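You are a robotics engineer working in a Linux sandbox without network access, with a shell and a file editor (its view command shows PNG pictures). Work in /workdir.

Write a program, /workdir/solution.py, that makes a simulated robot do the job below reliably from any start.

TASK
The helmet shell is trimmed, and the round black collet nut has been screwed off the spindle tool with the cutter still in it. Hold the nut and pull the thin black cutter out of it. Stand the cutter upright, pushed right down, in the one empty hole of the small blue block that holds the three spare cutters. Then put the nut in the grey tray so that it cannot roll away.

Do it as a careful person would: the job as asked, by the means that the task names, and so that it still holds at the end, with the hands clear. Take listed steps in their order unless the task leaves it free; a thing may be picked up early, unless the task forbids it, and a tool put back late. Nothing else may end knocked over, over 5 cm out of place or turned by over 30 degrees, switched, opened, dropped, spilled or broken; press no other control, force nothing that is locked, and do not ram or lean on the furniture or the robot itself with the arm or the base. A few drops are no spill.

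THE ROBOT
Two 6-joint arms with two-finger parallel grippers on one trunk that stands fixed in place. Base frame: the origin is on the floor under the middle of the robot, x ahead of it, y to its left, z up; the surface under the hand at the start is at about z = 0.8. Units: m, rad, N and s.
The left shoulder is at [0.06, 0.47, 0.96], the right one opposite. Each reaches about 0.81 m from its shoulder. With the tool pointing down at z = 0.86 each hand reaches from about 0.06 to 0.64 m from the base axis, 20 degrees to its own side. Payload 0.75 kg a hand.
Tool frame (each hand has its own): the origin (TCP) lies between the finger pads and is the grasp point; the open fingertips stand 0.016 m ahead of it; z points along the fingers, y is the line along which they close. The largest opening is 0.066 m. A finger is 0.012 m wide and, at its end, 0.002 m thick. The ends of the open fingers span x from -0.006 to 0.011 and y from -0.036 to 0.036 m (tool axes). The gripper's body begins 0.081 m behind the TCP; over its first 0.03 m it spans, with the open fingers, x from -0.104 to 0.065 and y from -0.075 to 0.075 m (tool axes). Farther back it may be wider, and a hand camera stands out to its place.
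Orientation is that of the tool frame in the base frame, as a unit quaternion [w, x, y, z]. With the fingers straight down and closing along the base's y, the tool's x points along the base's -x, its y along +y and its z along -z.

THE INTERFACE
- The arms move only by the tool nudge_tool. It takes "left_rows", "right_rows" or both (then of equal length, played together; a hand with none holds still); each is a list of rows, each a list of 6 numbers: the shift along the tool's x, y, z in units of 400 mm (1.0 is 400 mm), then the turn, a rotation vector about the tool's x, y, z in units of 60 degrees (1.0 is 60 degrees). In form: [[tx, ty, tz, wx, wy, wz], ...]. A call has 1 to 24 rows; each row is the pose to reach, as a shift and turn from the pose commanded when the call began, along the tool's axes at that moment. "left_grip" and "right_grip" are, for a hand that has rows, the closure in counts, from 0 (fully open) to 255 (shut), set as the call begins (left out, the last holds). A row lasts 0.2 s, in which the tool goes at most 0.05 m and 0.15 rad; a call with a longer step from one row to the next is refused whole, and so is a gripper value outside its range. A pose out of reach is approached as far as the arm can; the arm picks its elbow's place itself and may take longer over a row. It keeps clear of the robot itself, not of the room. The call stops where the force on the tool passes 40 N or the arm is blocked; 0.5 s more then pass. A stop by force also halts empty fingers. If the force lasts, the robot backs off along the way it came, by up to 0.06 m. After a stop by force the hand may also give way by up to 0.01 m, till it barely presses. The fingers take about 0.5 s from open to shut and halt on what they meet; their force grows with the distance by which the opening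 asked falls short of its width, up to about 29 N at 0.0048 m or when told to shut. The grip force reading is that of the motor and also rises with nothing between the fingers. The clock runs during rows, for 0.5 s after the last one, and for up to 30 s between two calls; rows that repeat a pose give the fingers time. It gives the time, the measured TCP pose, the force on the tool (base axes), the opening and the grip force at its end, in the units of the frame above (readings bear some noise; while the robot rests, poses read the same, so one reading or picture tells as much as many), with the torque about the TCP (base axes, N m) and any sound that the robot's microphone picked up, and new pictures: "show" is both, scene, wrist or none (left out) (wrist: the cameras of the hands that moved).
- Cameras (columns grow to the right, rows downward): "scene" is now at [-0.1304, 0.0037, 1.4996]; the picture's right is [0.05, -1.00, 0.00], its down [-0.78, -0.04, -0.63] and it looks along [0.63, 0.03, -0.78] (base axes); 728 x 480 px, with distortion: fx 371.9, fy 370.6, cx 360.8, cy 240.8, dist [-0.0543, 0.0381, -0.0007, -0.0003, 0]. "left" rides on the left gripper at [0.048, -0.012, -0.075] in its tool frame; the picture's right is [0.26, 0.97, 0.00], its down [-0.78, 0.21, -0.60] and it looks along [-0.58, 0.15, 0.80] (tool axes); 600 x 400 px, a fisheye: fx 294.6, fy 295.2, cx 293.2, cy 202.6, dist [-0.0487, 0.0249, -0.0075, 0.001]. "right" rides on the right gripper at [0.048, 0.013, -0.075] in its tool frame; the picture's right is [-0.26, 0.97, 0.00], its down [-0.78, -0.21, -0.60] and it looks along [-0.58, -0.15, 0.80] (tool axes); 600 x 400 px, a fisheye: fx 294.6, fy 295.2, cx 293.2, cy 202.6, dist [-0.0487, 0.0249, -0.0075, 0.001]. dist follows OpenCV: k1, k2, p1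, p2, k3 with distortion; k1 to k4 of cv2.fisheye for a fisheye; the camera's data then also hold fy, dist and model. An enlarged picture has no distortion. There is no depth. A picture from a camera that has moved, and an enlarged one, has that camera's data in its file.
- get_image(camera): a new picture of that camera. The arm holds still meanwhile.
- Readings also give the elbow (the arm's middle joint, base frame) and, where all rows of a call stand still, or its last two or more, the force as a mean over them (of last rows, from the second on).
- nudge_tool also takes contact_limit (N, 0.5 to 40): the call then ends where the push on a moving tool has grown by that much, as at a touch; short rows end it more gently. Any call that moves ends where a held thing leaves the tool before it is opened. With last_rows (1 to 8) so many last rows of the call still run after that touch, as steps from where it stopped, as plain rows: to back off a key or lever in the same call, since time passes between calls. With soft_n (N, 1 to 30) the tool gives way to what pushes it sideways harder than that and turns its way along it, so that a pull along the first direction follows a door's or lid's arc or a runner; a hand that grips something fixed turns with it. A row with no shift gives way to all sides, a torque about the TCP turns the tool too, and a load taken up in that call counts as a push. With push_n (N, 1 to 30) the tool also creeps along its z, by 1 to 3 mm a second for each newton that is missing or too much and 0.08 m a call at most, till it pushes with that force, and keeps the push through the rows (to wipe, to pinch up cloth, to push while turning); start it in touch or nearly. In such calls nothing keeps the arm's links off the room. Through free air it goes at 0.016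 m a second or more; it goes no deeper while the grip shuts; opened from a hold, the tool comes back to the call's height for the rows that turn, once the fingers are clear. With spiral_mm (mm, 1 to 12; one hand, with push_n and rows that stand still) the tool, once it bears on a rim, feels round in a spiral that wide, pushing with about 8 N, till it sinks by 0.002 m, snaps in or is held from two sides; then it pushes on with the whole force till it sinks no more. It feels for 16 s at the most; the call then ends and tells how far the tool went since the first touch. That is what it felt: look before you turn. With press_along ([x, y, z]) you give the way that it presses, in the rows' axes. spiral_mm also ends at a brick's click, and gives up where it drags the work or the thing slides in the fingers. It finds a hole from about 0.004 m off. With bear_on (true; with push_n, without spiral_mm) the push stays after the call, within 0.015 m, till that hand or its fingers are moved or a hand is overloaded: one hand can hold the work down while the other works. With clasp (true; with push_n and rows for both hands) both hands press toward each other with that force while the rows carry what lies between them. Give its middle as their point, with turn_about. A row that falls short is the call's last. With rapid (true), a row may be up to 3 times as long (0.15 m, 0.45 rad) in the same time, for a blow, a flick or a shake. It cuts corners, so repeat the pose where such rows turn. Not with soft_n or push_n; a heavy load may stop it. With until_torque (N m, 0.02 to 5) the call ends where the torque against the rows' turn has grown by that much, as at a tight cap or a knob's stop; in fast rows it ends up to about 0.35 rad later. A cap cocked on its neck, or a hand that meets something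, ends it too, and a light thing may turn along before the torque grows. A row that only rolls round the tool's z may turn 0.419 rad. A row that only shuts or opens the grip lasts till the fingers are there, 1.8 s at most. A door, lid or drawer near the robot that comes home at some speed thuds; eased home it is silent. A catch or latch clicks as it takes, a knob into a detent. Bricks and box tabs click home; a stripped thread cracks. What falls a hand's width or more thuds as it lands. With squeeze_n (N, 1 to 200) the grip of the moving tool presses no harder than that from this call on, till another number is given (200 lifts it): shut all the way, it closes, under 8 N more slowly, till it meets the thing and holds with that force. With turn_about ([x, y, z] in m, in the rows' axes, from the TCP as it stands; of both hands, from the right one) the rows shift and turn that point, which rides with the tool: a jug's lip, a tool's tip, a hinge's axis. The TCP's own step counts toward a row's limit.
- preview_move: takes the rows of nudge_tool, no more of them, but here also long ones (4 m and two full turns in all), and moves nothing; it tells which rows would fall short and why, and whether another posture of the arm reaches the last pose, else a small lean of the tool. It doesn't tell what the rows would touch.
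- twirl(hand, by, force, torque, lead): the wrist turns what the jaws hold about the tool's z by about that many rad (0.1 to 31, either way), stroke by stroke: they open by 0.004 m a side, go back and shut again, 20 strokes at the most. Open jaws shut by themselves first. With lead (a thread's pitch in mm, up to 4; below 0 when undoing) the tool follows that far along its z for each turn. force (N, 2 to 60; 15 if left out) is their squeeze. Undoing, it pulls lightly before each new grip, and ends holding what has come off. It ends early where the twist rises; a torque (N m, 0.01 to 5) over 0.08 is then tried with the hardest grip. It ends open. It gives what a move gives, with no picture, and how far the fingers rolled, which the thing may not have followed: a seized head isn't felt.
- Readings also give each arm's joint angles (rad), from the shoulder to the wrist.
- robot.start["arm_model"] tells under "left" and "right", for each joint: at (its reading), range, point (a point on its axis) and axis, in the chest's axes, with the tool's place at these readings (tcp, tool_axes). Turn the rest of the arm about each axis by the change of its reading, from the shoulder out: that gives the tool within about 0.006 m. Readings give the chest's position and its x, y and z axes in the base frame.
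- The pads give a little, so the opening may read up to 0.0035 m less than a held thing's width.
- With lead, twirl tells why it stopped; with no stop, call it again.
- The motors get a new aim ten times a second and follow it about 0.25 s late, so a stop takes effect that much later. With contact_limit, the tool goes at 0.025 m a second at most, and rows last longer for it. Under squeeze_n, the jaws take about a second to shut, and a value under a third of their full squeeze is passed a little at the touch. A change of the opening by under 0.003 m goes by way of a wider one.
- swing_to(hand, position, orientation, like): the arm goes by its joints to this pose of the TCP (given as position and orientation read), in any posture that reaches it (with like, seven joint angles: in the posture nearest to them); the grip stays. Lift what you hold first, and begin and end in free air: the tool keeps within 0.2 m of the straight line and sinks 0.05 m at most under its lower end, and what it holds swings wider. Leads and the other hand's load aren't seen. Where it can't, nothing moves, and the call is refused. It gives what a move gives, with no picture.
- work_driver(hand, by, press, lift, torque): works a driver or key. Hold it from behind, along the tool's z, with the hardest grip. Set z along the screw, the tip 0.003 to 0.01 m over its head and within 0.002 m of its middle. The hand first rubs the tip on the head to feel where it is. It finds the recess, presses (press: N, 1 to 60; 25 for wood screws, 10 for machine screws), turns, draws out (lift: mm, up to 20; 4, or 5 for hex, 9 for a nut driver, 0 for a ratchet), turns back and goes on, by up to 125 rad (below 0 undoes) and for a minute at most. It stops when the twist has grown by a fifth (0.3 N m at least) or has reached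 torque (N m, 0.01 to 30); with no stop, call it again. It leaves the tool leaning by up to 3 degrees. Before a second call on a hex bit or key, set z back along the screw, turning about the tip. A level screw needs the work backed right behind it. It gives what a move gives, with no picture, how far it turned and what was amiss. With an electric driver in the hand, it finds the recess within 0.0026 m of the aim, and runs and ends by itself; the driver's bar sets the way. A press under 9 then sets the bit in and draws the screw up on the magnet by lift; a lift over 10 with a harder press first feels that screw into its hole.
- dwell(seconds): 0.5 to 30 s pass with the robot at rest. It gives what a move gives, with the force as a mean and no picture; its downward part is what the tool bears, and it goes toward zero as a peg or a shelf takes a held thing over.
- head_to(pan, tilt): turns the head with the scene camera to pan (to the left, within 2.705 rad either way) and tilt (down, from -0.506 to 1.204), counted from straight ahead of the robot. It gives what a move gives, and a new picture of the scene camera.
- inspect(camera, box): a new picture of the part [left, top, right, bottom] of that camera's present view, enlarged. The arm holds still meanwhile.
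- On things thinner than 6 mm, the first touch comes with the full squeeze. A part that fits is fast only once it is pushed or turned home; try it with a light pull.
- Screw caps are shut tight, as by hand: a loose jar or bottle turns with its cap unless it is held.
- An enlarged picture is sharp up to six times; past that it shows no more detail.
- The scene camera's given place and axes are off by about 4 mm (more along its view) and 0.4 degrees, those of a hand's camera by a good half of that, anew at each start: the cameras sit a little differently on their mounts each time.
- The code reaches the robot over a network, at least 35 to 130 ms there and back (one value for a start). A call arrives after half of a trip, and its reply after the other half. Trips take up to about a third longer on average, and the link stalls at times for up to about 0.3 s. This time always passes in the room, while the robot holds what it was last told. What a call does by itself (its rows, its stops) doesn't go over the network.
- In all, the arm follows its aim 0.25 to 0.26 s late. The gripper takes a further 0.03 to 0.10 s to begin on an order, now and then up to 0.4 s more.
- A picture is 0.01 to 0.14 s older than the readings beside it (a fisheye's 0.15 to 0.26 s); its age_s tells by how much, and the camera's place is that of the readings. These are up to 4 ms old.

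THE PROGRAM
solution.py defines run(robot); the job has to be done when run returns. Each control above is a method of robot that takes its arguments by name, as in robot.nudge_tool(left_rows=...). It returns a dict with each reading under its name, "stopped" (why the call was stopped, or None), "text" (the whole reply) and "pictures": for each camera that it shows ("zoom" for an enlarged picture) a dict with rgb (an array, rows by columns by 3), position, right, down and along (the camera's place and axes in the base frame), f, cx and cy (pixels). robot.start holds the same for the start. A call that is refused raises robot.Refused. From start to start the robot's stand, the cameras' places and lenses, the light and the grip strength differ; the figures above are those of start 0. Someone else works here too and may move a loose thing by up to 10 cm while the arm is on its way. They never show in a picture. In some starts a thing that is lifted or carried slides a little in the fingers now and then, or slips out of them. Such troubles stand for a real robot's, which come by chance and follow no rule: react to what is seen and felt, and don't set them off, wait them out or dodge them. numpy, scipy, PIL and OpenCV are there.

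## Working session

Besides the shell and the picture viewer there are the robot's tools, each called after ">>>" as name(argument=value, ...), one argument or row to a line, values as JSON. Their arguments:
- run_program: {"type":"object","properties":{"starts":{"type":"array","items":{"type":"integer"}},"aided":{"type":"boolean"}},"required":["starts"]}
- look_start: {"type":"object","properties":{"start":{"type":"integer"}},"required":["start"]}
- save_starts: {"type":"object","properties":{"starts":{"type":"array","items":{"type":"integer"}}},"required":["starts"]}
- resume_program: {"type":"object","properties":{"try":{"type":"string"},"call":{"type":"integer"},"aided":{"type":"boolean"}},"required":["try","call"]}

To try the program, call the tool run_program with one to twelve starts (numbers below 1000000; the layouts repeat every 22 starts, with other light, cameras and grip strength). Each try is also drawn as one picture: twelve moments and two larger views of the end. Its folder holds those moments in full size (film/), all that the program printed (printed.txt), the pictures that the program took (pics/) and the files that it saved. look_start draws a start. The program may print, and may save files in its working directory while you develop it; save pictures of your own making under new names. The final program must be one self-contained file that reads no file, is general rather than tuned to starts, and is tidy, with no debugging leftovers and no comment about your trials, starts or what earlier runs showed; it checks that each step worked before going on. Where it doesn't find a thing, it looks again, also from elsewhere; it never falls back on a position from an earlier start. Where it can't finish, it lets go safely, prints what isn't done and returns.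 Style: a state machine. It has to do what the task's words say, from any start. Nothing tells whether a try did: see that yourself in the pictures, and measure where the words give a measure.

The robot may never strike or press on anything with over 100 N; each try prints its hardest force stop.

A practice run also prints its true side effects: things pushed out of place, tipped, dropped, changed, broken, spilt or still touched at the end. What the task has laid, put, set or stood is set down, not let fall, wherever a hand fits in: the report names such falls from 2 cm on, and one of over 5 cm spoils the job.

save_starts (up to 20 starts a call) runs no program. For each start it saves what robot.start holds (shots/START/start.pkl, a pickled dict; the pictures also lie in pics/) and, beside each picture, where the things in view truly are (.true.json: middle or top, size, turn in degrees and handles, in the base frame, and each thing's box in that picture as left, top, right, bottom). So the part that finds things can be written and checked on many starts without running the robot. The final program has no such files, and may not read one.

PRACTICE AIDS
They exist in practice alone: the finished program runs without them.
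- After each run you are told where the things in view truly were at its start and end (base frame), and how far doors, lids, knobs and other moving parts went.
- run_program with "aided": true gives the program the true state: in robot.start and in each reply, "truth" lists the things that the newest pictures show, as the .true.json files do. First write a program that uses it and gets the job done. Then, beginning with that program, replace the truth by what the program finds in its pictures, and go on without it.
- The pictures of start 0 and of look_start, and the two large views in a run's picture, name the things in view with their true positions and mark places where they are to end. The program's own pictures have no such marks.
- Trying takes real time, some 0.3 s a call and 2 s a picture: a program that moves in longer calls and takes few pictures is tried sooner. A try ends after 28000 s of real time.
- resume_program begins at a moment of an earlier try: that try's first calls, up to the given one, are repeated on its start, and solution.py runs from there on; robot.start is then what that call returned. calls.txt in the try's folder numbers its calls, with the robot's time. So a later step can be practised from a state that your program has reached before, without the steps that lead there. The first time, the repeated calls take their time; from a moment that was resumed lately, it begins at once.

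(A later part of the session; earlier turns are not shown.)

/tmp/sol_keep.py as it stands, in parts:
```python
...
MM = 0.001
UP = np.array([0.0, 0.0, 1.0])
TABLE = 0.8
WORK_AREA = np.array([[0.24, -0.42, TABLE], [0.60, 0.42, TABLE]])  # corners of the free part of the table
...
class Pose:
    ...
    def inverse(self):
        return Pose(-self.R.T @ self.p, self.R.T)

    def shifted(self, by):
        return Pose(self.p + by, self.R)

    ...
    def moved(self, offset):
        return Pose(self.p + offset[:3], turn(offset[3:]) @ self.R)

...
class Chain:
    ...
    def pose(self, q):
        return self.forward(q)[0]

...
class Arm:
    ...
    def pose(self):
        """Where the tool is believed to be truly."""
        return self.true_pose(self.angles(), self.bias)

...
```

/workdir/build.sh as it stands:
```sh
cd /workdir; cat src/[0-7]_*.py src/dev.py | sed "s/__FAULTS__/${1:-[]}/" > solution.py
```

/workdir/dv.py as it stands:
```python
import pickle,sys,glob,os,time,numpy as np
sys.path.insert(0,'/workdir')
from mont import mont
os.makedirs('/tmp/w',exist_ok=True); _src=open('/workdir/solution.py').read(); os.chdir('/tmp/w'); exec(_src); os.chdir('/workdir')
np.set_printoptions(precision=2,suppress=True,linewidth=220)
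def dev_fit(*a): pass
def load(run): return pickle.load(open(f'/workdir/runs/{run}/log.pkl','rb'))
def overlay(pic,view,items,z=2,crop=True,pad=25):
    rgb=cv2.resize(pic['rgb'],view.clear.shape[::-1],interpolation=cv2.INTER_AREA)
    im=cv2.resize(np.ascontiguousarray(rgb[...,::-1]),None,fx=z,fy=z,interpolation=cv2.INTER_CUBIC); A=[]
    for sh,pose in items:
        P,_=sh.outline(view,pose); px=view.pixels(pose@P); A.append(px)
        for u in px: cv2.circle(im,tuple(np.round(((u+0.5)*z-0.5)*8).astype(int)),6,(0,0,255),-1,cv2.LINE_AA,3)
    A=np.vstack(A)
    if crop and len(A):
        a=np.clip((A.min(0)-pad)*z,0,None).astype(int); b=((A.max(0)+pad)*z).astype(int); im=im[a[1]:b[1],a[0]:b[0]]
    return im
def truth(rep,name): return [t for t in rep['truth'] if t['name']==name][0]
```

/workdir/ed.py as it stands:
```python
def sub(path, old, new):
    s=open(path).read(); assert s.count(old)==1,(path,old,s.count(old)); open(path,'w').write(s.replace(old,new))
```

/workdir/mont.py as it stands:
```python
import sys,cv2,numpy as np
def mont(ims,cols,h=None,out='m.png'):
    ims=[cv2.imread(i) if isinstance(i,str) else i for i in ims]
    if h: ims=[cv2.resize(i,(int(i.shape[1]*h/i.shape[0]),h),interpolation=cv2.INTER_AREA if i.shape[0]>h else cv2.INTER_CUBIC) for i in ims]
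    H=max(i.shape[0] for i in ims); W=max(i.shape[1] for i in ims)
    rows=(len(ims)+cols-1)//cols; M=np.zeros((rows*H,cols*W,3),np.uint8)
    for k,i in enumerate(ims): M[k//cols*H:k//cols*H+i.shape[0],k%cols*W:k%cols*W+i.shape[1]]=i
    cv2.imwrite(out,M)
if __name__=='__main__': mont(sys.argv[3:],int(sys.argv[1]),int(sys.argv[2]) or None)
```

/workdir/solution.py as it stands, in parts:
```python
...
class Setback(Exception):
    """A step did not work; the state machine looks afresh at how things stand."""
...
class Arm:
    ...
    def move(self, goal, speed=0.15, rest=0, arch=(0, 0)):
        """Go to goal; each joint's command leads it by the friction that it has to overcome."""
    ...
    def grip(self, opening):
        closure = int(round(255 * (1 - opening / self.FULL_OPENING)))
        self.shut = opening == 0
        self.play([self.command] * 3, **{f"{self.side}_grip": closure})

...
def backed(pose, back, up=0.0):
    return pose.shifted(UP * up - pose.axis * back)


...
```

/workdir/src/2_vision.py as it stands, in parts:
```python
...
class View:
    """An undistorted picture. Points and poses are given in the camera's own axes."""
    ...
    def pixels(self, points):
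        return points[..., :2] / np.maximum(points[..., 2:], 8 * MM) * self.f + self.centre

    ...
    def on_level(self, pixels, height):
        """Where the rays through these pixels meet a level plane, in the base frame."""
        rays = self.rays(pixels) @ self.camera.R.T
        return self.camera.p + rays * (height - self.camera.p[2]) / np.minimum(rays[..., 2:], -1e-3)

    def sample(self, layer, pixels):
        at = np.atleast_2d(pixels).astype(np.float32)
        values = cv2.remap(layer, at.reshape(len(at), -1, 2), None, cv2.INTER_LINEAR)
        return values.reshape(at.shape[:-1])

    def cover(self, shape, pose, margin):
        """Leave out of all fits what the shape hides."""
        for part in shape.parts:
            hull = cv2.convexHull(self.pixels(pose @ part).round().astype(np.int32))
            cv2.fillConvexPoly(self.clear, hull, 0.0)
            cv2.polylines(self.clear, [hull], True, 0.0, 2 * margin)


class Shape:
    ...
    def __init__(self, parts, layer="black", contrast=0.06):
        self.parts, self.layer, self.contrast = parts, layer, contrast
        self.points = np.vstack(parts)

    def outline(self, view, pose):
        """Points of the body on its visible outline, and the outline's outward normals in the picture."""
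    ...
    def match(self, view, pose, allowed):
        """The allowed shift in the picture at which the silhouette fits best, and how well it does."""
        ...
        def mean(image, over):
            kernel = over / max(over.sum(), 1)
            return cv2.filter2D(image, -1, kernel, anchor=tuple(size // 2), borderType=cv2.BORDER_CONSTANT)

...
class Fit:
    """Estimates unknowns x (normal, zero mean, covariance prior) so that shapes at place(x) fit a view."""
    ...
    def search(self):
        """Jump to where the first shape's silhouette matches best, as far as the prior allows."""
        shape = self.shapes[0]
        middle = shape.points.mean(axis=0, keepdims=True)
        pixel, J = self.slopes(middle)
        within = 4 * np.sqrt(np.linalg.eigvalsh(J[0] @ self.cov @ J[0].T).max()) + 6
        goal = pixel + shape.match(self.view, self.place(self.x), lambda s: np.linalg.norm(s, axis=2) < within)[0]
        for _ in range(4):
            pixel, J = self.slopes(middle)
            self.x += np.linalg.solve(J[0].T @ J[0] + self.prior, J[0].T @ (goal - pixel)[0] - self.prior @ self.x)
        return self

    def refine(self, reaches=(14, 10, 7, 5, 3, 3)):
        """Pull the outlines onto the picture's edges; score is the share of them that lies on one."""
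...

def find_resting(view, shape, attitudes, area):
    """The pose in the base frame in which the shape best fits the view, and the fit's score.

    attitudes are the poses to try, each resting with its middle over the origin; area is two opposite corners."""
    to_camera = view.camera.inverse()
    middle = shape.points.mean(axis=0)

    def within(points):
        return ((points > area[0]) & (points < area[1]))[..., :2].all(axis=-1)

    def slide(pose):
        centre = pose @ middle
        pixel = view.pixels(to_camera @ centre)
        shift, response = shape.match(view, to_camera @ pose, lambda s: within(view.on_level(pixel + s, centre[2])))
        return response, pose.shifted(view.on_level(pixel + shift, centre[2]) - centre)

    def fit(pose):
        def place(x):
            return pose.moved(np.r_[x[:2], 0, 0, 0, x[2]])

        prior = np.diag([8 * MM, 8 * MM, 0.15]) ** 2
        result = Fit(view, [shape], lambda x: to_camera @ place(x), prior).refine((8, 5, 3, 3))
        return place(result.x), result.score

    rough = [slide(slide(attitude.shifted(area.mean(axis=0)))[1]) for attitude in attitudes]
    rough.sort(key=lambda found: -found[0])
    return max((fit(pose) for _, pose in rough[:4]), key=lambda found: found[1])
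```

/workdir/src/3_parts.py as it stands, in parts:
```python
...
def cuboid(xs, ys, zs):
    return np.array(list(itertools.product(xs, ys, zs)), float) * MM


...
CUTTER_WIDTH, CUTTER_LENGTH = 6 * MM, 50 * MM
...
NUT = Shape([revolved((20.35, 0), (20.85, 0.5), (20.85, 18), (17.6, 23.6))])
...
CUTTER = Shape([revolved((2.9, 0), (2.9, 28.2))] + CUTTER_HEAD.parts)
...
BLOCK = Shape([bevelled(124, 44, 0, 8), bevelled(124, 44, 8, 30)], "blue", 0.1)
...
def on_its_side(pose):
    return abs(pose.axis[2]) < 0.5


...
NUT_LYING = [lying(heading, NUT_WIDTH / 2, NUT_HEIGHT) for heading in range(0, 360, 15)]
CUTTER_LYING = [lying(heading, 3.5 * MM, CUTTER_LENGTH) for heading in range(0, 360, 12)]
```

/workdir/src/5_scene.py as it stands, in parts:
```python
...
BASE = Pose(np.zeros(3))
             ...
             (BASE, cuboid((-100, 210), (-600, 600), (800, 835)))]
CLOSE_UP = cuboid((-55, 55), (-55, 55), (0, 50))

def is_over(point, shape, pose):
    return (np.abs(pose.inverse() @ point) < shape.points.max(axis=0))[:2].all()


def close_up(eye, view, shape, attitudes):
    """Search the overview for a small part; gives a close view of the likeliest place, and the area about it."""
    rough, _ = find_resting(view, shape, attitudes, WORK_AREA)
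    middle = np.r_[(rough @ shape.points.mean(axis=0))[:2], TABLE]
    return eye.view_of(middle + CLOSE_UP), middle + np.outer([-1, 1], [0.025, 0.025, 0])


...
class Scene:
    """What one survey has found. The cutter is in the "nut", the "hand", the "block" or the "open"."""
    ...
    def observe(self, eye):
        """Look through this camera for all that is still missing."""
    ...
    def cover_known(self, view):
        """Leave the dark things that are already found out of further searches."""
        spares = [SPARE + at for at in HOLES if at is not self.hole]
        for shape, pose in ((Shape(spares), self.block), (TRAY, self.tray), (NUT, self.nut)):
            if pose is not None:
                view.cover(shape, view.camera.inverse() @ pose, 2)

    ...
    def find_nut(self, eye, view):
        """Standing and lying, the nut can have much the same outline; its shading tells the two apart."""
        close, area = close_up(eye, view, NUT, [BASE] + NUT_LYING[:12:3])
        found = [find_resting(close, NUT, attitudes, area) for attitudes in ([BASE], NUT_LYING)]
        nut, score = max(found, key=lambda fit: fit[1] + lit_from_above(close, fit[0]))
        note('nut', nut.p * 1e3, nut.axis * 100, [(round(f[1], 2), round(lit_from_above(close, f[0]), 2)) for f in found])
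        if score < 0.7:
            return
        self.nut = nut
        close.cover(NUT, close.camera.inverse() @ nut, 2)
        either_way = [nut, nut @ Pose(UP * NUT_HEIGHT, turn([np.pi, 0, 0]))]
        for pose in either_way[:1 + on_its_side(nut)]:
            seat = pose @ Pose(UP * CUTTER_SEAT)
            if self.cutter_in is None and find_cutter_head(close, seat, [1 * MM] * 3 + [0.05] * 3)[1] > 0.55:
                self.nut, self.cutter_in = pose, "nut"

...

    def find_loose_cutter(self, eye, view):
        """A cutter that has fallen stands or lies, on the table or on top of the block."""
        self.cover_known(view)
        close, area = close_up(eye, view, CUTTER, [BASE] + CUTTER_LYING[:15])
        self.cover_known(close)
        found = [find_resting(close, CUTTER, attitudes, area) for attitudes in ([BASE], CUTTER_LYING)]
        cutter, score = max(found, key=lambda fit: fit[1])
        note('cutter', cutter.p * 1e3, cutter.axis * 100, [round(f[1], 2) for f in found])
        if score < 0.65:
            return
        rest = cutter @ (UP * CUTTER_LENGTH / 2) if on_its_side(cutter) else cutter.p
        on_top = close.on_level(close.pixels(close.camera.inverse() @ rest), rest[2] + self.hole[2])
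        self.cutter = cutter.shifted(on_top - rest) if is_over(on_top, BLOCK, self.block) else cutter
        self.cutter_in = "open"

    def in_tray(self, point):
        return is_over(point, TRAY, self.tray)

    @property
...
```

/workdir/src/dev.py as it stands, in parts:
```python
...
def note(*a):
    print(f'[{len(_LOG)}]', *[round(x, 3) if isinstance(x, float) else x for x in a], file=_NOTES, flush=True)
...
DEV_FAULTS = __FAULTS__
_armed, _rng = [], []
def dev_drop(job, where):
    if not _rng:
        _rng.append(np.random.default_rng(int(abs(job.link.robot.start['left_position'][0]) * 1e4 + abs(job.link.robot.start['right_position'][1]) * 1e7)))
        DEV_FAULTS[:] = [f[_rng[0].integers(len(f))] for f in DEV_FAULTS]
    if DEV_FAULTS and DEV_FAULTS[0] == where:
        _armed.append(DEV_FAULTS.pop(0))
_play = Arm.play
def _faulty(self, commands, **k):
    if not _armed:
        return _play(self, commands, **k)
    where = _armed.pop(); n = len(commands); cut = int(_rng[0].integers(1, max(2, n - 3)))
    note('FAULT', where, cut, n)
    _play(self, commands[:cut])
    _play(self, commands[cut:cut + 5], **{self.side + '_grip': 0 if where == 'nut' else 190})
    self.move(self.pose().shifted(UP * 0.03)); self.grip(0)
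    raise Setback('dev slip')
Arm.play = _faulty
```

View /workdir/m.png

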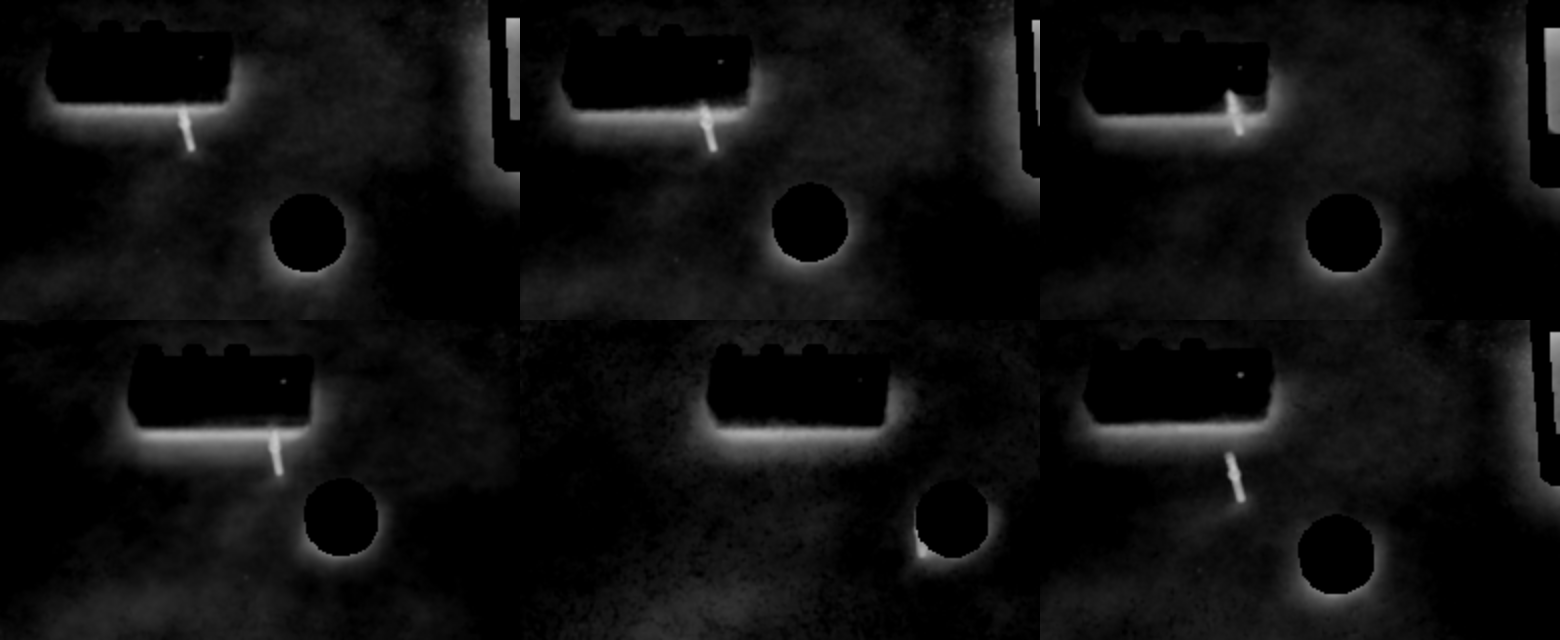

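```bash
cd /workdir && python3 - <<'E'
from ed import sub
p='src/5_scene.py'
sub(p,'CLOSE_UP = cuboid((-55, 55), (-55, 55), (0, 50))','CLOSE_UP = cuboid((-65, 65), (-65, 65), (0, 50))')
sub(p,'''def close_up(eye, view, shape, attitudes):
    """Search the overview for a small part; gives a close view of the likeliest place, and the area about it."""
    rough, _ = find_resting(view, shape, attitudes, WORK_AREA)
    middle = np.r_[(rough @ shape.points.mean(axis=0))[:2], TABLE]
    return eye.view_of(middle + CLOSE_UP), middle + np.outer([-1, 1], [0.025, 0.025, 0])
''','''def likeliest_place(view, shape, attitudes):
    return find_resting(view, shape, attitudes, WORK_AREA)[0] @ shape.points.mean(axis=0)


def close_up(eye, place):
    """A close view of the table about this place, and the area to search in it."""
    middle = np.r_[place[:2], TABLE]
    return eye.view_of(middle + CLOSE_UP), middle + np.outer([-1, 1], [0.045, 0.045, 0])
''')
sub(p,'close, area = close_up(eye, view, NUT, [BASE] + NUT_LYING[:12:3])','close, area = close_up(eye, likeliest_place(view, NUT, [BASE] + NUT_LYING[:12:3]))')
s=open(p).read()
a=s.index('    def find_loose_cutter'); b=s.index('    def in_tray')
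s=s[:a]+'''    def find_loose_cutter(self, eye, view):
        """A cutter that has fallen stands or lies, on the table or on top of the block."""
        self.cover_known(view)
        view.cover(BLOCK, view.camera.inverse() @ self.block, 4)
        for place in (likeliest_place(view, CUTTER, [BASE] + CUTTER_LYING[:15]), self.mouth, self.nut.p):
            close, area = close_up(eye, place)
            self.cover_known(close)
            found = [find_resting(close, CUTTER, attitudes, area) for attitudes in ([BASE], CUTTER_LYING)]
            cutter, score = max(found, key=lambda fit: fit[1])
            note('cutter', place * 1e3, cutter.p * 1e3, cutter.axis * 100, [round(f[1], 2) for f in found])
            if score > 0.7:
                rest = cutter @ (UP * CUTTER_LENGTH / 2) if on_its_side(cutter) else cutter.p
                on_top = close.on_level(close.pixels(close.camera.inverse() @ rest), rest[2] + self.hole[2])
                self.cutter = cutter.shifted(on_top - rest) if is_over(on_top, BLOCK, self.block) else cutter
                self.cutter_in = "open"
                return

'''+s[b:]
open(p,'w').write(s)
E
sh build.sh; cat > b11.py <<'E'
from dv import *
G=Scene.observe.__globals__
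G['note']=lambda *a: print('   ',*[round(x,2) if isinstance(x,float) else x for x in a]) if a[0]=='cutter' else None
ims=[]
for n in range(19,25):
    start,log=load(f'015_start{n}')
    i0=[int(l[1:].split(']')[0]) for l in open(f'runs/015_start{n}/notes.txt') if 'FAULT' in l][0]
    allp=[r['pictures']['zoom'] for c,k,r in log[i0:] if c=='inspect' and k['camera']=='scene'][:7]
    class Eye:
        i=0
        def view_of(s,p):
            s.i+=1
            if s.i==1: return View(allp[0],1500)
            c=p.mean(0); best=None
            for pic in allp:
                v=View(pic,1500)
                if v.f<1400: continue
                px=v.pixels(v.camera.inverse()@c); d=np.linalg.norm(px/np.array(v.clear.shape[::-1])-.5)
                if best is None or d<best[0]: best=(d,v,pic)
            s.last=best
            return best[1]
    sc=Scene(); sc.find_seated_cutter=lambda *a:None; print(n); e=Eye(); sc.observe(e)
    _,v,pic=e.last
    if sc.cutter is not None: ims.append(overlay(pic,v,[(CUTTER,v.camera.inverse()@sc.cutter)],3,pad=30))
mont(ims,6,400)
E
python3 b11.py
```

```text
19
    cutter [411.13 191.04 803.5 ] [389.42 182.94 800.  ] [  0.   0. 100.] [0.94, 0.76]
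20
    cutter [376.93 174.15 827.9 ] [389.61 178.04 800.  ] [  0.   0. 100.] [0.89, 0.67]
21
    cutter [490.08 -47.36 803.5 ] [459.69 -42.67 800.  ] [  0.   0. 100.] [0.28, 0.17]
    cutter [437.4  174.25 830.  ] [400.05 175.07 800.  ] [  0.   0. 100.] [0.83, 0.67]
22
    cutter [ 358.51 -259.91  803.5 ] [451.16 234.11 803.5 ] [100.     0.42   0.  ] [0.17, 1.0]
23
    cutter [328.58  33.62 803.5 ] [318.74  32.01 800.  ] [  0.   0. 100.] [0.97, 0.5]
24
    cutter [362.23 171.08 827.9 ] [362.15 170.7  800.  ] [  0.   0. 100.] [1.0, 0.75]
```

View /workdir/m.png

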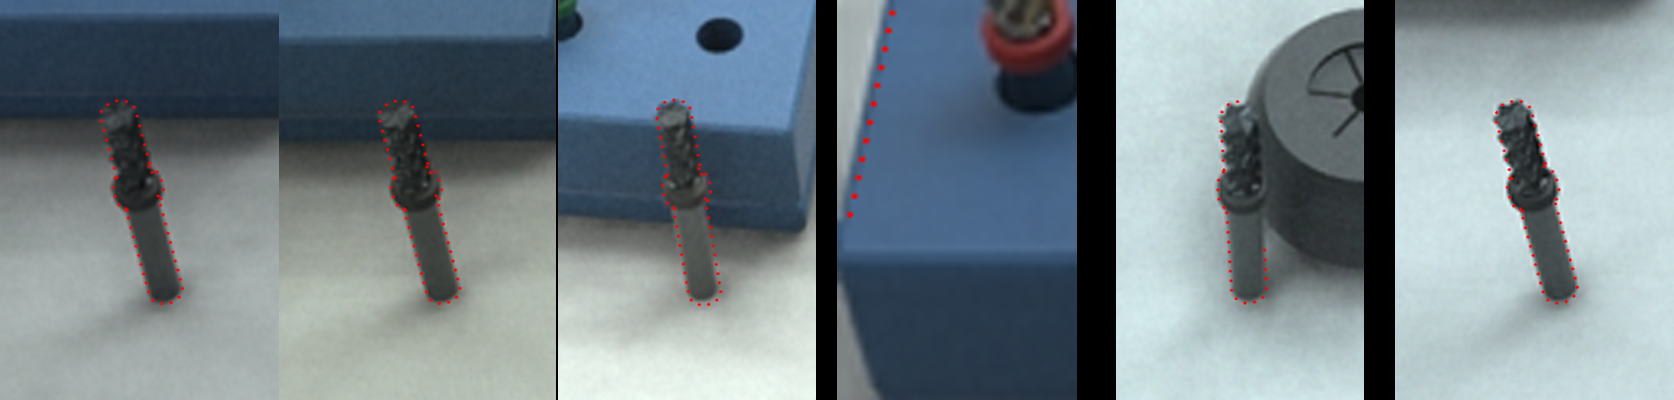

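```bash
cd /workdir && python3 - <<'E'
from ed import sub
p='src/2_vision.py'
s=open(p).read()
a=s.index('def find_resting')
s=s[:a]+'''def rough_poses(view, shape, attitudes, area):
    """For each attitude, the pose in the base frame at which the shape's silhouette matches best; the best first.

    An attitude is a pose that rests with its middle over the origin; area is two opposite corners."""
    to_camera = view.camera.inverse()

    def within(points):
        return ((points > area[0]) & (points < area[1]))[..., :2].all(axis=-1)

    def slide(pose):
        centre = pose @ shape.middle
        pixel = view.pixels(to_camera @ centre)
        shift, response = shape.match(view, to_camera @ pose, lambda s: within(view.on_level(pixel + s, centre[2])))
        return response, pose.shifted(view.on_level(pixel + shift, centre[2]) - centre)

    found = [slide(slide(attitude.shifted(area.mean(axis=0)))[1]) for attitude in attitudes]
    return [pose for _, pose in sorted(found, key=lambda match: -match[0])]


def find_resting(view, shape, attitudes, area):
    """The pose in which the shape best fits the view, and the fit's score; a mostly hidden shape scores low."""
    to_camera = view.camera.inverse()

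    def fit(pose):
        def place(x):
            return pose.moved(np.r_[x[:2], 0, 0, 0, x[2]])

        prior = np.diag([8 * MM, 8 * MM, 0.15]) ** 2
        result = Fit(view, [shape], lambda x: to_camera @ place(x), prior).refine((8, 5, 3, 3))
        in_sight = view.sample(view.clear, view.pixels(to_camera @ place(result.x) @ shape.points)).mean()
        return place(result.x), result.score * min(1.0, in_sight / 0.65)

    return max((fit(pose) for pose in rough_poses(view, shape, attitudes, area)[:4]), key=lambda found: found[1])


'''
open(p,'w').write(s)
sub(p,'''        self.points = np.vstack(parts)
''','''        self.points = np.vstack(parts)
        self.middle = self.points.mean(axis=0)
''')
sub(p,'''        middle = shape.points.mean(axis=0, keepdims=True)
''','''        middle = shape.middle[None]
''')
p='src/5_scene.py'
sub(p,'return find_resting(view, shape, attitudes, WORK_AREA)[0] @ shape.points.mean(axis=0)','return rough_poses(view, shape, attitudes, WORK_AREA)[0] @ shape.middle')
E
sh build.sh; python3 b11.py
```

```text
19
    cutter [384.32 181.9  827.9 ] [389.41 182.94 800.  ] [  0.   0. 100.] [0.94, 0.79]
20
    cutter [381.88 175.57 827.9 ] [389.6  178.05 800.  ] [  0.   0. 100.] [0.89, 0.67]
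21
    cutter [492.56 -50.69 803.5 ] [460.13 -42.69 800.  ] [  0.   0. 100.] [0.28, 0.09]
    cutter [437.4  174.25 830.  ] [400.05 175.07 800.  ] [  0.   0. 100.] [0.83, 0.67]
22
    cutter [374.66 115.84 827.9 ] [385.79 118.58 800.  ] [  0.   0. 100.] [0.86, 0.72]
23
    cutter [301.14  30.76 827.9 ] [318.74  32.01 800.  ] [  0.   0. 100.] [np.float32(0.84), np.float32(0.44)]
24
    cutter [361.42 170.95 827.9 ] [362.15 170.7  800.  ] [  0.   0. 100.] [1.0, 0.77]
```

```bash
cd /workdir && python3 - <<'E'
from ed import sub
sub('src/dev.py','''    _play(self, commands[:cut])
''','''    _play(self, commands[:cut])
    if _topple:
        a = _rng[0].uniform(0, 2 * np.pi); note('topple', np.degrees(a))
        self.move(self.pose().moved(np.r_[0, 0, 0.004, -np.sin(a) * 0.35, np.cos(a) * 0.35, 0]), rest=2)
        self.grip(0.04); self.move(backed(self.pose(), 0.03, 0.03)); self.grip(0)
        raise Setback('dev slip')
''')
sub('src/dev.py','''        DEV_FAULTS[:] = [f[_rng[0].integers(len(f))] for f in DEV_FAULTS]
''','''        DEV_FAULTS[:] = [f[_rng[0].integers(len(f))] for f in DEV_FAULTS]
        if DEV_FAULTS[:1] == ['topple']:
            DEV_FAULTS[0] = 'cutter'; _topple.append(1)
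''')
sub('src/dev.py','_armed, _rng = [], []','_armed, _rng, _topple = [], [], []')
E
sh build.sh "[['cutter','over']]"; python3 -m pyflakes solution.py 2>/dev/null | head
```

```text
(no output)
```

>>> run_program(
  starts=[19,20,21,22,23,24],
)

```text
start 19: the program ran to its end; ended at 230 s after 148 calls; force stops 0; side effects: none; picture: runs/016_start19/film.png
truly, at the start (base frame, m): collet nut middle [0.47, 0.05, 0.812], turned -90.0 degrees; black router burr middle [0.47, 0.05, 0.839], turned -90.0 degrees; fourth burr stand hole top [0.45, 0.175, 0.808], turned -90.0 degrees; scrap tray middle [0.45, -0.14, 0.822], turned -90.0 degrees; thick router burr middle [0.45, 0.205, 0.833], turned -90.0 degrees; slim router burr middle [0.45, 0.235, 0.833], turned -90.0 degrees; medium router burr middle [0.45, 0.265, 0.833], turned -90.0 degrees; burr stand middle [0.45, 0.22, 0.815], turned -90.0 degrees; toggle clamp lever middle [0.629, -0.247, 0.917], turned to -0.0 degrees (shut 0.0, open 62.0); spindle tool middle [0.69, 0.191, 0.867], turned 0.0 degrees
truly, at the end (base frame, m): collet nut middle [0.45, -0.134, 0.816], turned -175.0 degrees; black router burr middle [0.451, 0.174, 0.833], turned -16.0 degrees; fourth burr stand hole top [0.45, 0.175, 0.808], turned -90.0 degrees; scrap tray middle [0.45, -0.139, 0.822], turned -90.0 degrees; medium router burr middle [0.45, 0.265, 0.833], turned -90.0 degrees; slim router burr middle [0.45, 0.235, 0.833], turned -90.0 degrees; thick router burr middle [0.45, 0.205, 0.833], turned -90.0 degrees; burr stand middle [0.45, 0.22, 0.815], turned -90.0 degrees; toggle clamp lever middle [0.629, -0.247, 0.917], turned to -0.0 degrees (shut 0.0, open 62.0)
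truly, parts that move: toggle clamp lever turns from 0 (shut) to 62 (open) degrees: -0 at the start, -0 to -0 on the way, -0 at the end; toggle clamp arm turns from -1 (shut) to 100 (open) degrees: 0 at the start, 0 to 0 on the way, 0 at the end
Setback in stand_cutter: dev slip.
Done: the cutter stands in the block and the nut stands in the tray.

start 20: the program ran to its end; ended at 250 s after 154 calls; force stops 0; side effects: none; picture: runs/016_start20/film.png
truly, at the start (base frame, m): collet nut middle [0.47, 0.05, 0.812], turned -90.0 degrees; black router burr middle [0.47, 0.05, 0.839], turned -90.0 degrees; fourth burr stand hole top [0.45, 0.175, 0.808], turned -90.0 degrees; scrap tray middle [0.45, -0.14, 0.822], turned -90.0 degrees; thick router burr middle [0.45, 0.205, 0.833], turned -90.0 degrees; slim router burr middle [0.45, 0.235, 0.833], turned -90.0 degrees; medium router burr middle [0.45, 0.265, 0.833], turned -90.0 degrees; burr stand middle [0.45, 0.22, 0.815], turned -90.0 degrees; toggle clamp lever middle [0.629, -0.247, 0.917], turned to -0.0 degrees (shut 0.0, open 62.0); spindle tool middle [0.69, 0.191, 0.867], turned 0.0 degrees
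truly, at the end (base frame, m): collet nut middle [0.45, -0.137, 0.816], turned -149.0 degrees; black router burr middle [0.45, 0.175, 0.833], turned 1.0 degrees; fourth burr stand hole top [0.45, 0.174, 0.808], turned -90.0 degrees; scrap tray middle [0.452, -0.139, 0.822], turned -90.0 degrees; medium router burr middle [0.45, 0.264, 0.833], turned -90.0 degrees; slim router burr middle [0.45, 0.234, 0.833], turned -90.0 degrees; thick router burr middle [0.45, 0.204, 0.833], turned -90.0 degrees; burr stand middle [0.45, 0.219, 0.815], turned -90.0 degrees; toggle clamp lever middle [0.629, -0.247, 0.917], turned to -0.0 degrees (shut 0.0, open 62.0)
truly, parts that move: toggle clamp lever turns from 0 (shut) to 62 (open) degrees: -0 at the start, -0 to -0 on the way, -0 at the end; toggle clamp arm turns from -1 (shut) to 100 (open) degrees: 0 at the start, 0 to 0 on the way, 0 at the end
Setback in fetch_nut: the left arm was stopped: stopped in row 9 (left hand): the held thing left the tool; the commanded pose is now the measured one.
Setback in fetch_nut: the nut has slipped out.
Setback in stand_cutter: dev slip.
Done: the cutter stands in the block and the nut stands in the tray.

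start 21: the program ran to its end; ended at 258 s after 166 calls; force stops 0; side effects: none; picture: runs/016_start21/film.png
truly, at the start (base frame, m): collet nut middle [0.47, 0.05, 0.812], turned -90.0 degrees; black router burr middle [0.47, 0.05, 0.839], turned -90.0 degrees; fourth burr stand hole top [0.45, 0.175, 0.808], turned -90.0 degrees; scrap tray middle [0.45, -0.14, 0.822], turned -90.0 degrees; thick router burr middle [0.45, 0.205, 0.833], turned -90.0 degrees; slim router burr middle [0.45, 0.235, 0.833], turned -90.0 degrees; medium router burr middle [0.45, 0.265, 0.833], turned -90.0 degrees; burr stand middle [0.45, 0.22, 0.815], turned -90.0 degrees; toggle clamp lever middle [0.629, -0.247, 0.917], turned to -0.0 degrees (shut 0.0, open 62.0); spindle tool middle [0.69, 0.191, 0.867], turned 0.0 degrees
truly, at the end (base frame, m): collet nut middle [0.447, -0.129, 0.816], turned -141.0 degrees; black router burr middle [0.447, 0.173, 0.833], turned -32.0 degrees; fourth burr stand hole top [0.449, 0.174, 0.808], turned -91.0 degrees; scrap tray middle [0.452, -0.139, 0.822], turned -90.0 degrees; medium router burr middle [0.45, 0.264, 0.833], turned -91.0 degrees; slim router burr middle [0.45, 0.234, 0.833], turned -91.0 degrees; thick router burr middle [0.449, 0.204, 0.833], turned -91.0 degrees; burr stand middle [0.449, 0.219, 0.815], turned -91.0 degrees; toggle clamp lever middle [0.629, -0.247, 0.917], turned to -0.0 degrees (shut 0.0, open 62.0)
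truly, parts that move: toggle clamp lever turns from 0 (shut) to 62 (open) degrees: -0 at the start, -0 to -0 on the way, -0 at the end; toggle clamp arm turns from -1 (shut) to 100 (open) degrees: 0 at the start, 0 to 0 on the way, 0 at the end
Setback in fetch_nut: the left arm was stopped: stopped in row 8 (left hand): the held thing left the tool; the commanded pose is now the measured one.
Setback in stand_cutter: dev slip.
Done: the cutter stands in the block and the nut stands in the tray.

start 22: the program ran to its end; ended at 251 s after 163 calls; force stops 0; side effects: none; picture: runs/016_start22/film.png
truly, at the start (base frame, m): collet nut middle [0.47, 0.0, 0.812], turned -90.0 degrees; black router burr middle [0.47, 0.0, 0.839], turned -90.0 degrees; fourth burr stand hole top [0.45, 0.125, 0.808], turned -90.0 degrees; scrap tray middle [0.45, -0.19, 0.822], turned -90.0 degrees; thick router burr middle [0.45, 0.155, 0.833], turned -90.0 degrees; slim router burr middle [0.45, 0.185, 0.833], turned -90.0 degrees; medium router burr middle [0.45, 0.215, 0.833], turned -90.0 degrees; burr stand middle [0.45, 0.17, 0.815], turned -90.0 degrees; toggle clamp lever middle [0.629, -0.297, 0.917], turned to -0.0 degrees (shut 0.0, open 62.0); toggle clamp arm middle [0.768, -0.297, 0.916], turned to 0.0 degrees (shut -1.0, open 100.0); spindle tool middle [0.69, 0.141, 0.867], turned 0.0 degrees
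truly, at the end (base frame, m): collet nut middle [0.452, -0.187, 0.816], turned -82.0 degrees; black router burr middle [0.449, 0.125, 0.833], turned 60.0 degrees; fourth burr stand hole top [0.449, 0.125, 0.808], turned -90.0 degrees; scrap tray middle [0.451, -0.189, 0.822], turned -90.0 degrees; medium router burr middle [0.45, 0.215, 0.833], turned -90.0 degrees; slim router burr middle [0.45, 0.185, 0.833], turned -90.0 degrees; thick router burr middle [0.449, 0.155, 0.833], turned -90.0 degrees; burr stand middle [0.45, 0.17, 0.815], turned -90.0 degrees; toggle clamp lever middle [0.629, -0.297, 0.917], turned to -0.0 degrees (shut 0.0, open 62.0)
truly, parts that move: toggle clamp lever turns from 0 (shut) to 62 (open) degrees: -0 at the start, -0 to -0 on the way, -0 at the end; toggle clamp arm turns from -1 (shut) to 100 (open) degrees: 0 at the start, 0 to 0 on the way, 0 at the end
Setback in stand_cutter: dev slip.
Setback in stow_nut: the nut is not where it was seen.
Done: the cutter stands in the block and the nut stands in the tray.

start 23: the program ran to its end; ended at 319 s after 186 calls; force stops 0; side effects: none; picture: runs/016_start23/film.png
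truly, at the start (base frame, m): collet nut middle [0.47, -0.05, 0.812], turned -90.0 degrees; black router burr middle [0.47, -0.05, 0.839], turned -90.0 degrees; fourth burr stand hole top [0.45, 0.075, 0.808], turned -90.0 degrees; scrap tray middle [0.45, -0.24, 0.822], turned -90.0 degrees; thick router burr middle [0.45, 0.105, 0.833], turned -90.0 degrees; slim router burr middle [0.45, 0.135, 0.833], turned -90.0 degrees; medium router burr middle [0.45, 0.165, 0.833], turned -90.0 degrees; burr stand middle [0.45, 0.12, 0.815], turned -90.0 degrees; spindle tool middle [0.69, 0.091, 0.867], turned 0.0 degrees; toggle clamp lever middle [0.629, -0.347, 0.917], turned to -0.0 degrees (shut 0.0, open 62.0)
truly, at the end (base frame, m): collet nut middle [0.339, -0.052, 0.812], turned -37.0 degrees; black router burr middle [0.451, 0.075, 0.833], turned -5.0 degrees; fourth burr stand hole top [0.45, 0.075, 0.808], turned -90.0 degrees; scrap tray middle [0.45, -0.24, 0.822], turned -90.0 degrees; medium router burr middle [0.45, 0.165, 0.833], turned -90.0 degrees; slim router burr middle [0.45, 0.135, 0.833], turned -90.0 degrees; toggle clamp lever middle [0.629, -0.347, 0.917], turned to -0.0 degrees (shut 0.0, open 62.0); thick router burr middle [0.45, 0.105, 0.833], turned -90.0 degrees; burr stand middle [0.45, 0.12, 0.815], turned -90.0 degrees
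truly, parts that move: toggle clamp lever turns from 0 (shut) to 62 (open) degrees: -0 at the start, -0 to -0 on the way, -0 at the end; toggle clamp arm turns from -1 (shut) to 100 (open) degrees: 0 at the start, 0 to 0 on the way, 0 at the end
Setback in stand_cutter: dev slip.
Setback in pick_up_cutter: the cutter is not where it was seen.
Setback in pick_up_cutter: the cutter is not where it was seen.
Setback in pick_up_cutter: the cutter is not where it was seen.
Setback in pick_up_cutter: the cutter is not where it was seen.
Setback in pick_up_cutter: the cutter is not where it was seen.
Setback in pick_up_cutter: the cutter is not where it was seen.
Setback in pick_up_cutter: the cutter is not where it was seen.
Setback in pick_up_cutter: the cutter is not where it was seen.
Setback in stow_nut: the nut is not where it was seen.
Not done: the nut is not in the tray.

start 24: the program ran to its end; ended at 251 s after 152 calls; force stops 0; side effects: none; picture: runs/016_start24/film.png
truly, at the start (base frame, m): collet nut middle [0.47, 0.05, 0.812], turned -90.0 degrees; black router burr middle [0.47, 0.05, 0.839], turned -90.0 degrees; fourth burr stand hole top [0.45, 0.175, 0.808], turned -90.0 degrees; scrap tray middle [0.45, -0.14, 0.822], turned -90.0 degrees; thick router burr middle [0.45, 0.205, 0.833], turned -90.0 degrees; slim router burr middle [0.45, 0.235, 0.833], turned -90.0 degrees; medium router burr middle [0.45, 0.265, 0.833], turned -90.0 degrees; burr stand middle [0.45, 0.22, 0.815], turned -90.0 degrees; toggle clamp lever middle [0.629, -0.247, 0.917], turned to -0.0 degrees (shut 0.0, open 62.0)
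truly, at the end (base frame, m): collet nut middle [0.449, -0.136, 0.816], turned -108.0 degrees; black router burr middle [0.451, 0.175, 0.833], turned -35.0 degrees; fourth burr stand hole top [0.451, 0.174, 0.808], turned -90.0 degrees; scrap tray middle [0.449, -0.14, 0.822], turned -90.0 degrees; medium router burr middle [0.45, 0.264, 0.833], turned -90.0 degrees; slim router burr middle [0.45, 0.234, 0.833], turned -90.0 degrees; thick router burr middle [0.451, 0.204, 0.833], turned -90.0 degrees; burr stand middle [0.45, 0.219, 0.815], turned -90.0 degrees; toggle clamp lever middle [0.629, -0.247, 0.917], turned to -0.0 degrees (shut 0.0, open 62.0)
truly, parts that move: toggle clamp lever turns from 0 (shut) to 62 (open) degrees: -0 at the start, -0 to -0 on the way, -0 at the end; toggle clamp arm turns from -1 (shut) to 100 (open) degrees: 0 at the start, 0 to 0 on the way, 0 at the end
Setback in stand_cutter: dev slip.
Setback in stow_nut: the nut is not where it was seen.
Done: the cutter stands in the block and the nut stands in the tray.
```

```bash
cd /workdir && for n in 22 24; do grep -n -B4 -A6 "SETBACK the nut is not" runs/016_start$n/notes.txt | cut -c1-170; echo; done; grep -A22 FAULT runs/016_start23/notes.txt | cut -c1-170; grep -B6 STOPPED runs/016_start2[01]/notes.txt | cut -c1-200
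```

```text
84-[121] == stow_nut
85-[121] nut by right ([342.8  72.1 824.5] h62 l22) ([ 444.4 -194.7  828.5] h6 l22)
86-[125] fit right nut 0.89 s1.4 [ 1.2 -0.1 -0.2 -2.7  0.8 -2.1] [-1.8  4.4  0.7]
87-[127] fit right nut 0.00 s0.0 [ 0.  0. -0. -0. -0.  0.] [-0. -0.  0.]
88:[127] SETBACK the nut is not where it was seen
89-[127] == recover
90-[131] == prepare
91-[131] == survey
92-[132] block 0.978 [443.8 162.8 800. ] 89.974 [ 16.6 -12.9   0.5  -7.7]
93-[132] tray 0.924 [ 444.5 -194.7  800. ] 90.279
94-[133] nut [399.6  62.  800. ] [  0.   0. 100.] [(0.91, 0.99), (0.7, 0.42)]

76-[112] == stow_nut
77-[112] nut by right ([312.8  98.9 824.4] h66 l30) ([ 453.  -135.8  828.4] h0 l30)
78-[116] fit right nut 0.90 s1.0 [ 0.3  0.2 -0.3 -1.5  1.4 -0.9] [1.3 5.3 0.8]
79-[118] fit right nut 0.00 s0.0 [ 0.  0. -0. -0.  0.  0.] [ 0. -0. -0.]
80:[118] SETBACK the nut is not where it was seen
81-[118] == recover
82-[122] == prepare
83-[122] == survey
84-[123] block 0.989 [450.  221.8 800. ] 91.269 [ 16.8 -17.7  -6.8  -9.5]
85-[123] tray 0.814 [ 454.5 -135.8  800. ] 91.105
86-[124] nut [348.    6.9 800. ] [  0.   0. 100.] [(0.89, 0.99), (0.65, 0.6)]

[63] FAULT cutter 1 8
[67] SETBACK dev slip
[67] == recover
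[69] == prepare
[69] == survey
[70] block 1.0 [446.7 123.3 800. ] 90.273 [ 78.  -13.9   5.   -4.1]
[70] tray 0.917 [ 447.2 -232.5  800. ] 90.235
[71] nut [337.4   9.1 800. ] [  0.   0. 100.] [(0.76, 0.99), (0.69, 0.48)]
[71] fit  head 0.00 s0.0 [0. 0. 0.] [0. 0. 0.]
[72] fit  head 0.40 s3.1 [-3.1 -0.8 -2.8] [ 0.5 -2.1 -0. ]
[73] cutter [307.2  28.4 827.9] [312.7  29.  800. ] [  0.   0. 100.] [np.float32(0.88), 0.51]
[73] == choose
[73] == pick_up_cutter
[73] raise ([309.1  31.2 850.4] h-30 l50)
[76] fit left cutter 0.54 s0.7 [ 0.1 -0.3 -0.   2.  -0.8  1. ] [-1.2  1.3  0.4]
[76] SETBACK the cutter is not where it was seen
[76] == recover
[77] == prepare
[77] == survey
[78] block 1.0 [446.7 123.2 800. ] 90.198 [ 76.9 -14.6   5.1  -4.6]
[78] tray 0.91 [ 447.2 -232.5  800. ] 90.052
[79] nut [337.7   9.1 800. ] [  0.   0. 100.] [(0.81, 0.99), (0.69, 0.48)]
[79] fit  head 0.00 s0.0 [0. 0. 0.] [0. 0. 0.]
runs/016_start20/notes.txt-[7] == fetch_nut
runs/016_start20/notes.txt-[7] nut by left ([462.7  51.1 824.4] h-46 l30) ([309.4 101.3 824.4] h-66 l30)
runs/016_start20/notes.txt-[10] fit left nut 0.93 s1.3 [ 0.9 -0.3  0.2  0.  -2.7 -0.2] [-6.5  1.4 -1. ]
runs/016_start20/notes.txt-[12] fit left nut 0.89 s0.7 [ 0.1  0.1  0.  -0.5 -0.1  0.9] [-1.8 -0.3  0.1]
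runs/016_start20/notes.txt-[14] grasp nut left 0.041
runs/016_start20/notes.txt-[14] carry [25. 25. 25. 25. 25. 25. 25. 25. 25. 25. 25. 25. 25.]
runs/016_start20/notes.txt:[17] STOPPED stopped in row 9 (left hand): the held thing left the tool; the commanded pose is now the measured one
--
runs/016_start21/notes.txt-[7] == fetch_nut
runs/016_start21/notes.txt-[7] nut by left ([455.   53.4 824.4] h-47 l30) ([309.4 101.3 824.4] h-66 l30)
runs/016_start21/notes.txt-[10] fit left nut 0.95 s1.6 [-0.1 -0.8  0.5  3.3 -0.1  1.2] [-6.   7.6 -0. ]
runs/016_start21/notes.txt-[12] fit left nut 0.87 s0.7 [ 0.1  0.2 -0.1 -0.1 -0.1  0.5] [-1.2  0.7 -0.2]
runs/016_start21/notes.txt-[16] grasp nut left 0.041
runs/016_start21/notes.txt-[16] carry [25. 25. 25. 25. 25. 25. 25. 25. 25. 25. 25. 25. 25.]
runs/016_start21/notes.txt:[19] STOPPED stopped in row 8 (left hand): the held thing left the tool; the commanded pose is now the measured one
```

```bash
cd /workdir && ls runs/016_start23/fit_*cutter* | head -12; python3 - <<'E'
import cv2,glob
from mont import mont
f=sorted(glob.glob('runs/016_start23/fit_*cutter*'))
mont([cv2.imread(x) for x in f[:2]+f[-2:]]+[cv2.imread(x) for x in sorted(glob.glob('runs/016_start21/fit_*cutter*'))[:2]],3,420)
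E
grep "fit left cutter" runs/016_start*/notes.txt | cut -c1-130; grep -A28 STOPPED runs/016_start20/notes.txt | cut -c1-150; grep -c STOPPED runs/015_start2*/notes.txt
```

```text
runs/016_start23/fit_076_cutter.jpg
runs/016_start23/fit_084_cutter.jpg
runs/016_start23/fit_092_cutter.jpg
runs/016_start23/fit_101_cutter.jpg
runs/016_start23/fit_110_cutter.jpg
runs/016_start23/fit_118_cutter.jpg
runs/016_start23/fit_126_cutter.jpg
runs/016_start23/fit_134_cutter.jpg
runs/016_start23/fit_142_cutter.jpg
runs/016_start23/fit_144_cutter.jpg
runs/016_start19/notes.txt:[81] fit left cutter 1.00 s1.2 [-0.7 -0.3  0.4 -1.3 -1.6 -0.2] [-2.4  6.6  1.9]
runs/016_start19/notes.txt:[83] fit left cutter 1.00 s1.2 [ 0.9  0.   0.3  0.6 -2.4  0.9] [-4.  -2.2  1.5]
runs/016_start20/notes.txt:[93] fit left cutter 1.00 s0.7 [-0.1 -0.2  0.3 -1.5 -0.1 -0.4] [-2.7  2.7  1.4]
runs/016_start20/notes.txt:[95] fit left cutter 0.99 s1.8 [ 1.4  0.   0.4  0.5 -3.1  2.5] [-7.  -4.7  1.7]
runs/016_start21/notes.txt:[103] fit left cutter 0.91 s1.4 [-0.2 -0.5  0.1  4.5 -0.5  1.6] [-2.1  2.8  0.7]
runs/016_start21/notes.txt:[105] fit left cutter 0.94 s1.3 [ 0.1 -0.4  0.9 -0.9 -1.1  0.1] [-3.1  0.8  2.2]
runs/016_start22/notes.txt:[78] fit left cutter 1.00 s0.8 [ 0.7  0.1 -0.1 -1.1  1.  -1. ] [-0.4 -3.4 -0.3]
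runs/016_start22/notes.txt:[80] fit left cutter 0.98 s0.6 [ 0.4  0.   0.2 -0.1 -0.9  0.7] [-0.5 -2.   1.7]
runs/016_start23/notes.txt:[76] fit left cutter 0.54 s0.7 [ 0.1 -0.3 -0.   2.  -0.8  1. ] [-1.2  1.3  0.4]
runs/016_start23/notes.txt:[84] fit left cutter 0.54 s0.7 [ 0.1 -0.2 -0.   2.  -0.8  1.1] [-1.   1.2  0.2]
runs/016_start23/notes.txt:[92] fit left cutter 0.53 s0.7 [ 0.1 -0.2 -0.   2.  -0.8  1. ] [-1.   1.1  0.2]
runs/016_start23/notes.txt:[101] fit left cutter 0.52 s0.6 [-0.4 -0.2  0.2  0.7  0.2  1. ] [-0.1  3.3  1.1]
runs/016_start23/notes.txt:[110] fit left cutter 0.54 s0.7 [ 0.  -0.2 -0.   1.8 -0.8  1.3] [-0.8  1.1 -0.1]
runs/016_start23/notes.txt:[118] fit left cutter 0.54 s0.7 [ 0.1 -0.2 -0.   1.9 -0.8  1.1] [-0.9  1.1  0.2]
runs/016_start23/notes.txt:[126] fit left cutter 0.55 s0.7 [ 0.1 -0.2 -0.   2.1 -0.8  1. ] [-1.1  1.2  0.4]
runs/016_start23/notes.txt:[134] fit left cutter 0.54 s0.7 [ 0.  -0.2 -0.   2.  -0.8  1.1] [-0.8  1.1  0.2]
runs/016_start23/notes.txt:[142] fit left cutter 0.55 s0.8 [ 0.1 -0.3 -0.   2.1 -0.8  1.1] [-1.1  1.4  0.3]
runs/016_start23/notes.txt:[144] fit left cutter 0.57 s0.6 [-0.1 -0.1  0.3 -0.7 -0.7 -0. ] [-1.1  1.3  0.4]
runs/016_start24/notes.txt:[77] fit left cutter 1.00 s1.9 [-0.9 -0.1 -0.3  4.7  0.3  3.7] [2.6 3.4 1.2]
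runs/016_start24/notes.txt:[79] fit left cutter 0.99 s0.7 [-0.4  0.  -0.   0.   0.7 -0.9] [3.3 1.1 0.4]
[17] STOPPED stopped in row 9 (left hand): the held thing left the tool; the commanded pose is now the measured one
[17] SETBACK the left arm was stopped: stopped in row 9 (left hand): the held thing left the tool; the commanded pose is now the measured one
[17] == recover
[21] == prepare
[21] == survey
[22] block 0.934 [444.4 221.1 800. ] 90.33 [76.1 -9.4 -3.9 -9. ]
[22] tray 0.802 [ 444.5 -138.3  800. ] 90.279
[23] nut [408.2  72.3 800. ] [  0.   0. 100.] [(0.88, 0.88), (0.74, 0.65)]
[23] fit  head 1.00 s0.7 [ 0.5 -0.3  0.4] [-0.2 -0.3 -0. ]
[23] == choose
[23] == fetch_nut
[23] nut by right ([407.4  71.1 824.4] h57 l30) ([309.4  98.7 824.4] h66 l30)
[27] fit right nut 0.91 s0.7 [ 0.6 -0.2  0.  -0.9  0.7 -1.2] [-1.7  0.1  0.3]
[29] fit right nut 0.91 s0.7 [-0.1  0.1 -0.   0.5  0.  -0.9] [ 0.6 -1.7  0.1]
[32] grasp nut right 0.041
[32] carry [25. 25. 25. 25. 25. 25. 25. 25. 25. 25. 25. 25. 25.]
[35] SETBACK the nut has slipped out
[35] == recover
[43] == prepare
[43] == survey
[44] block 0.945 [444.4 221.  800. ] 90.204 [ 75.9  -7.2  -4.6 -10.9]
[44] tray 0.802 [ 444.4 -138.1  800. ] 90.281
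[45] nut [312.6  99.7 800. ] [  0.   0. 100.] [(0.84, 0.85), (0.66, 0.41)]
[45] fit  head 1.00 s0.0 [ 0. -0. -0.] [ 0. -0. -0.]
[45] == choose
[45] == pull_cutter
[49] fit left nut 0.95 s1.6 [ 1.3 -0.4 -0.   0.4 -3.3  0.3] [-7.9 -0.5 -0.2]
[51] fit left nut 0.87 s0.6 [ 0.1  0.1 -0.1 -0.4 -0.2  0.7] [-1.8 -1.  -0.7]
[56] fit right nut 0.95 s1.1 [ 0.3 -0.3 -0.1  0.  -0.3 -2.8] [-3.2 -3.  -0.8]
runs/015_start20/notes.txt:1
runs/015_start21/notes.txt:0
runs/015_start22/notes.txt:0
runs/015_start23/notes.txt:0
runs/015_start24/notes.txt:0
```

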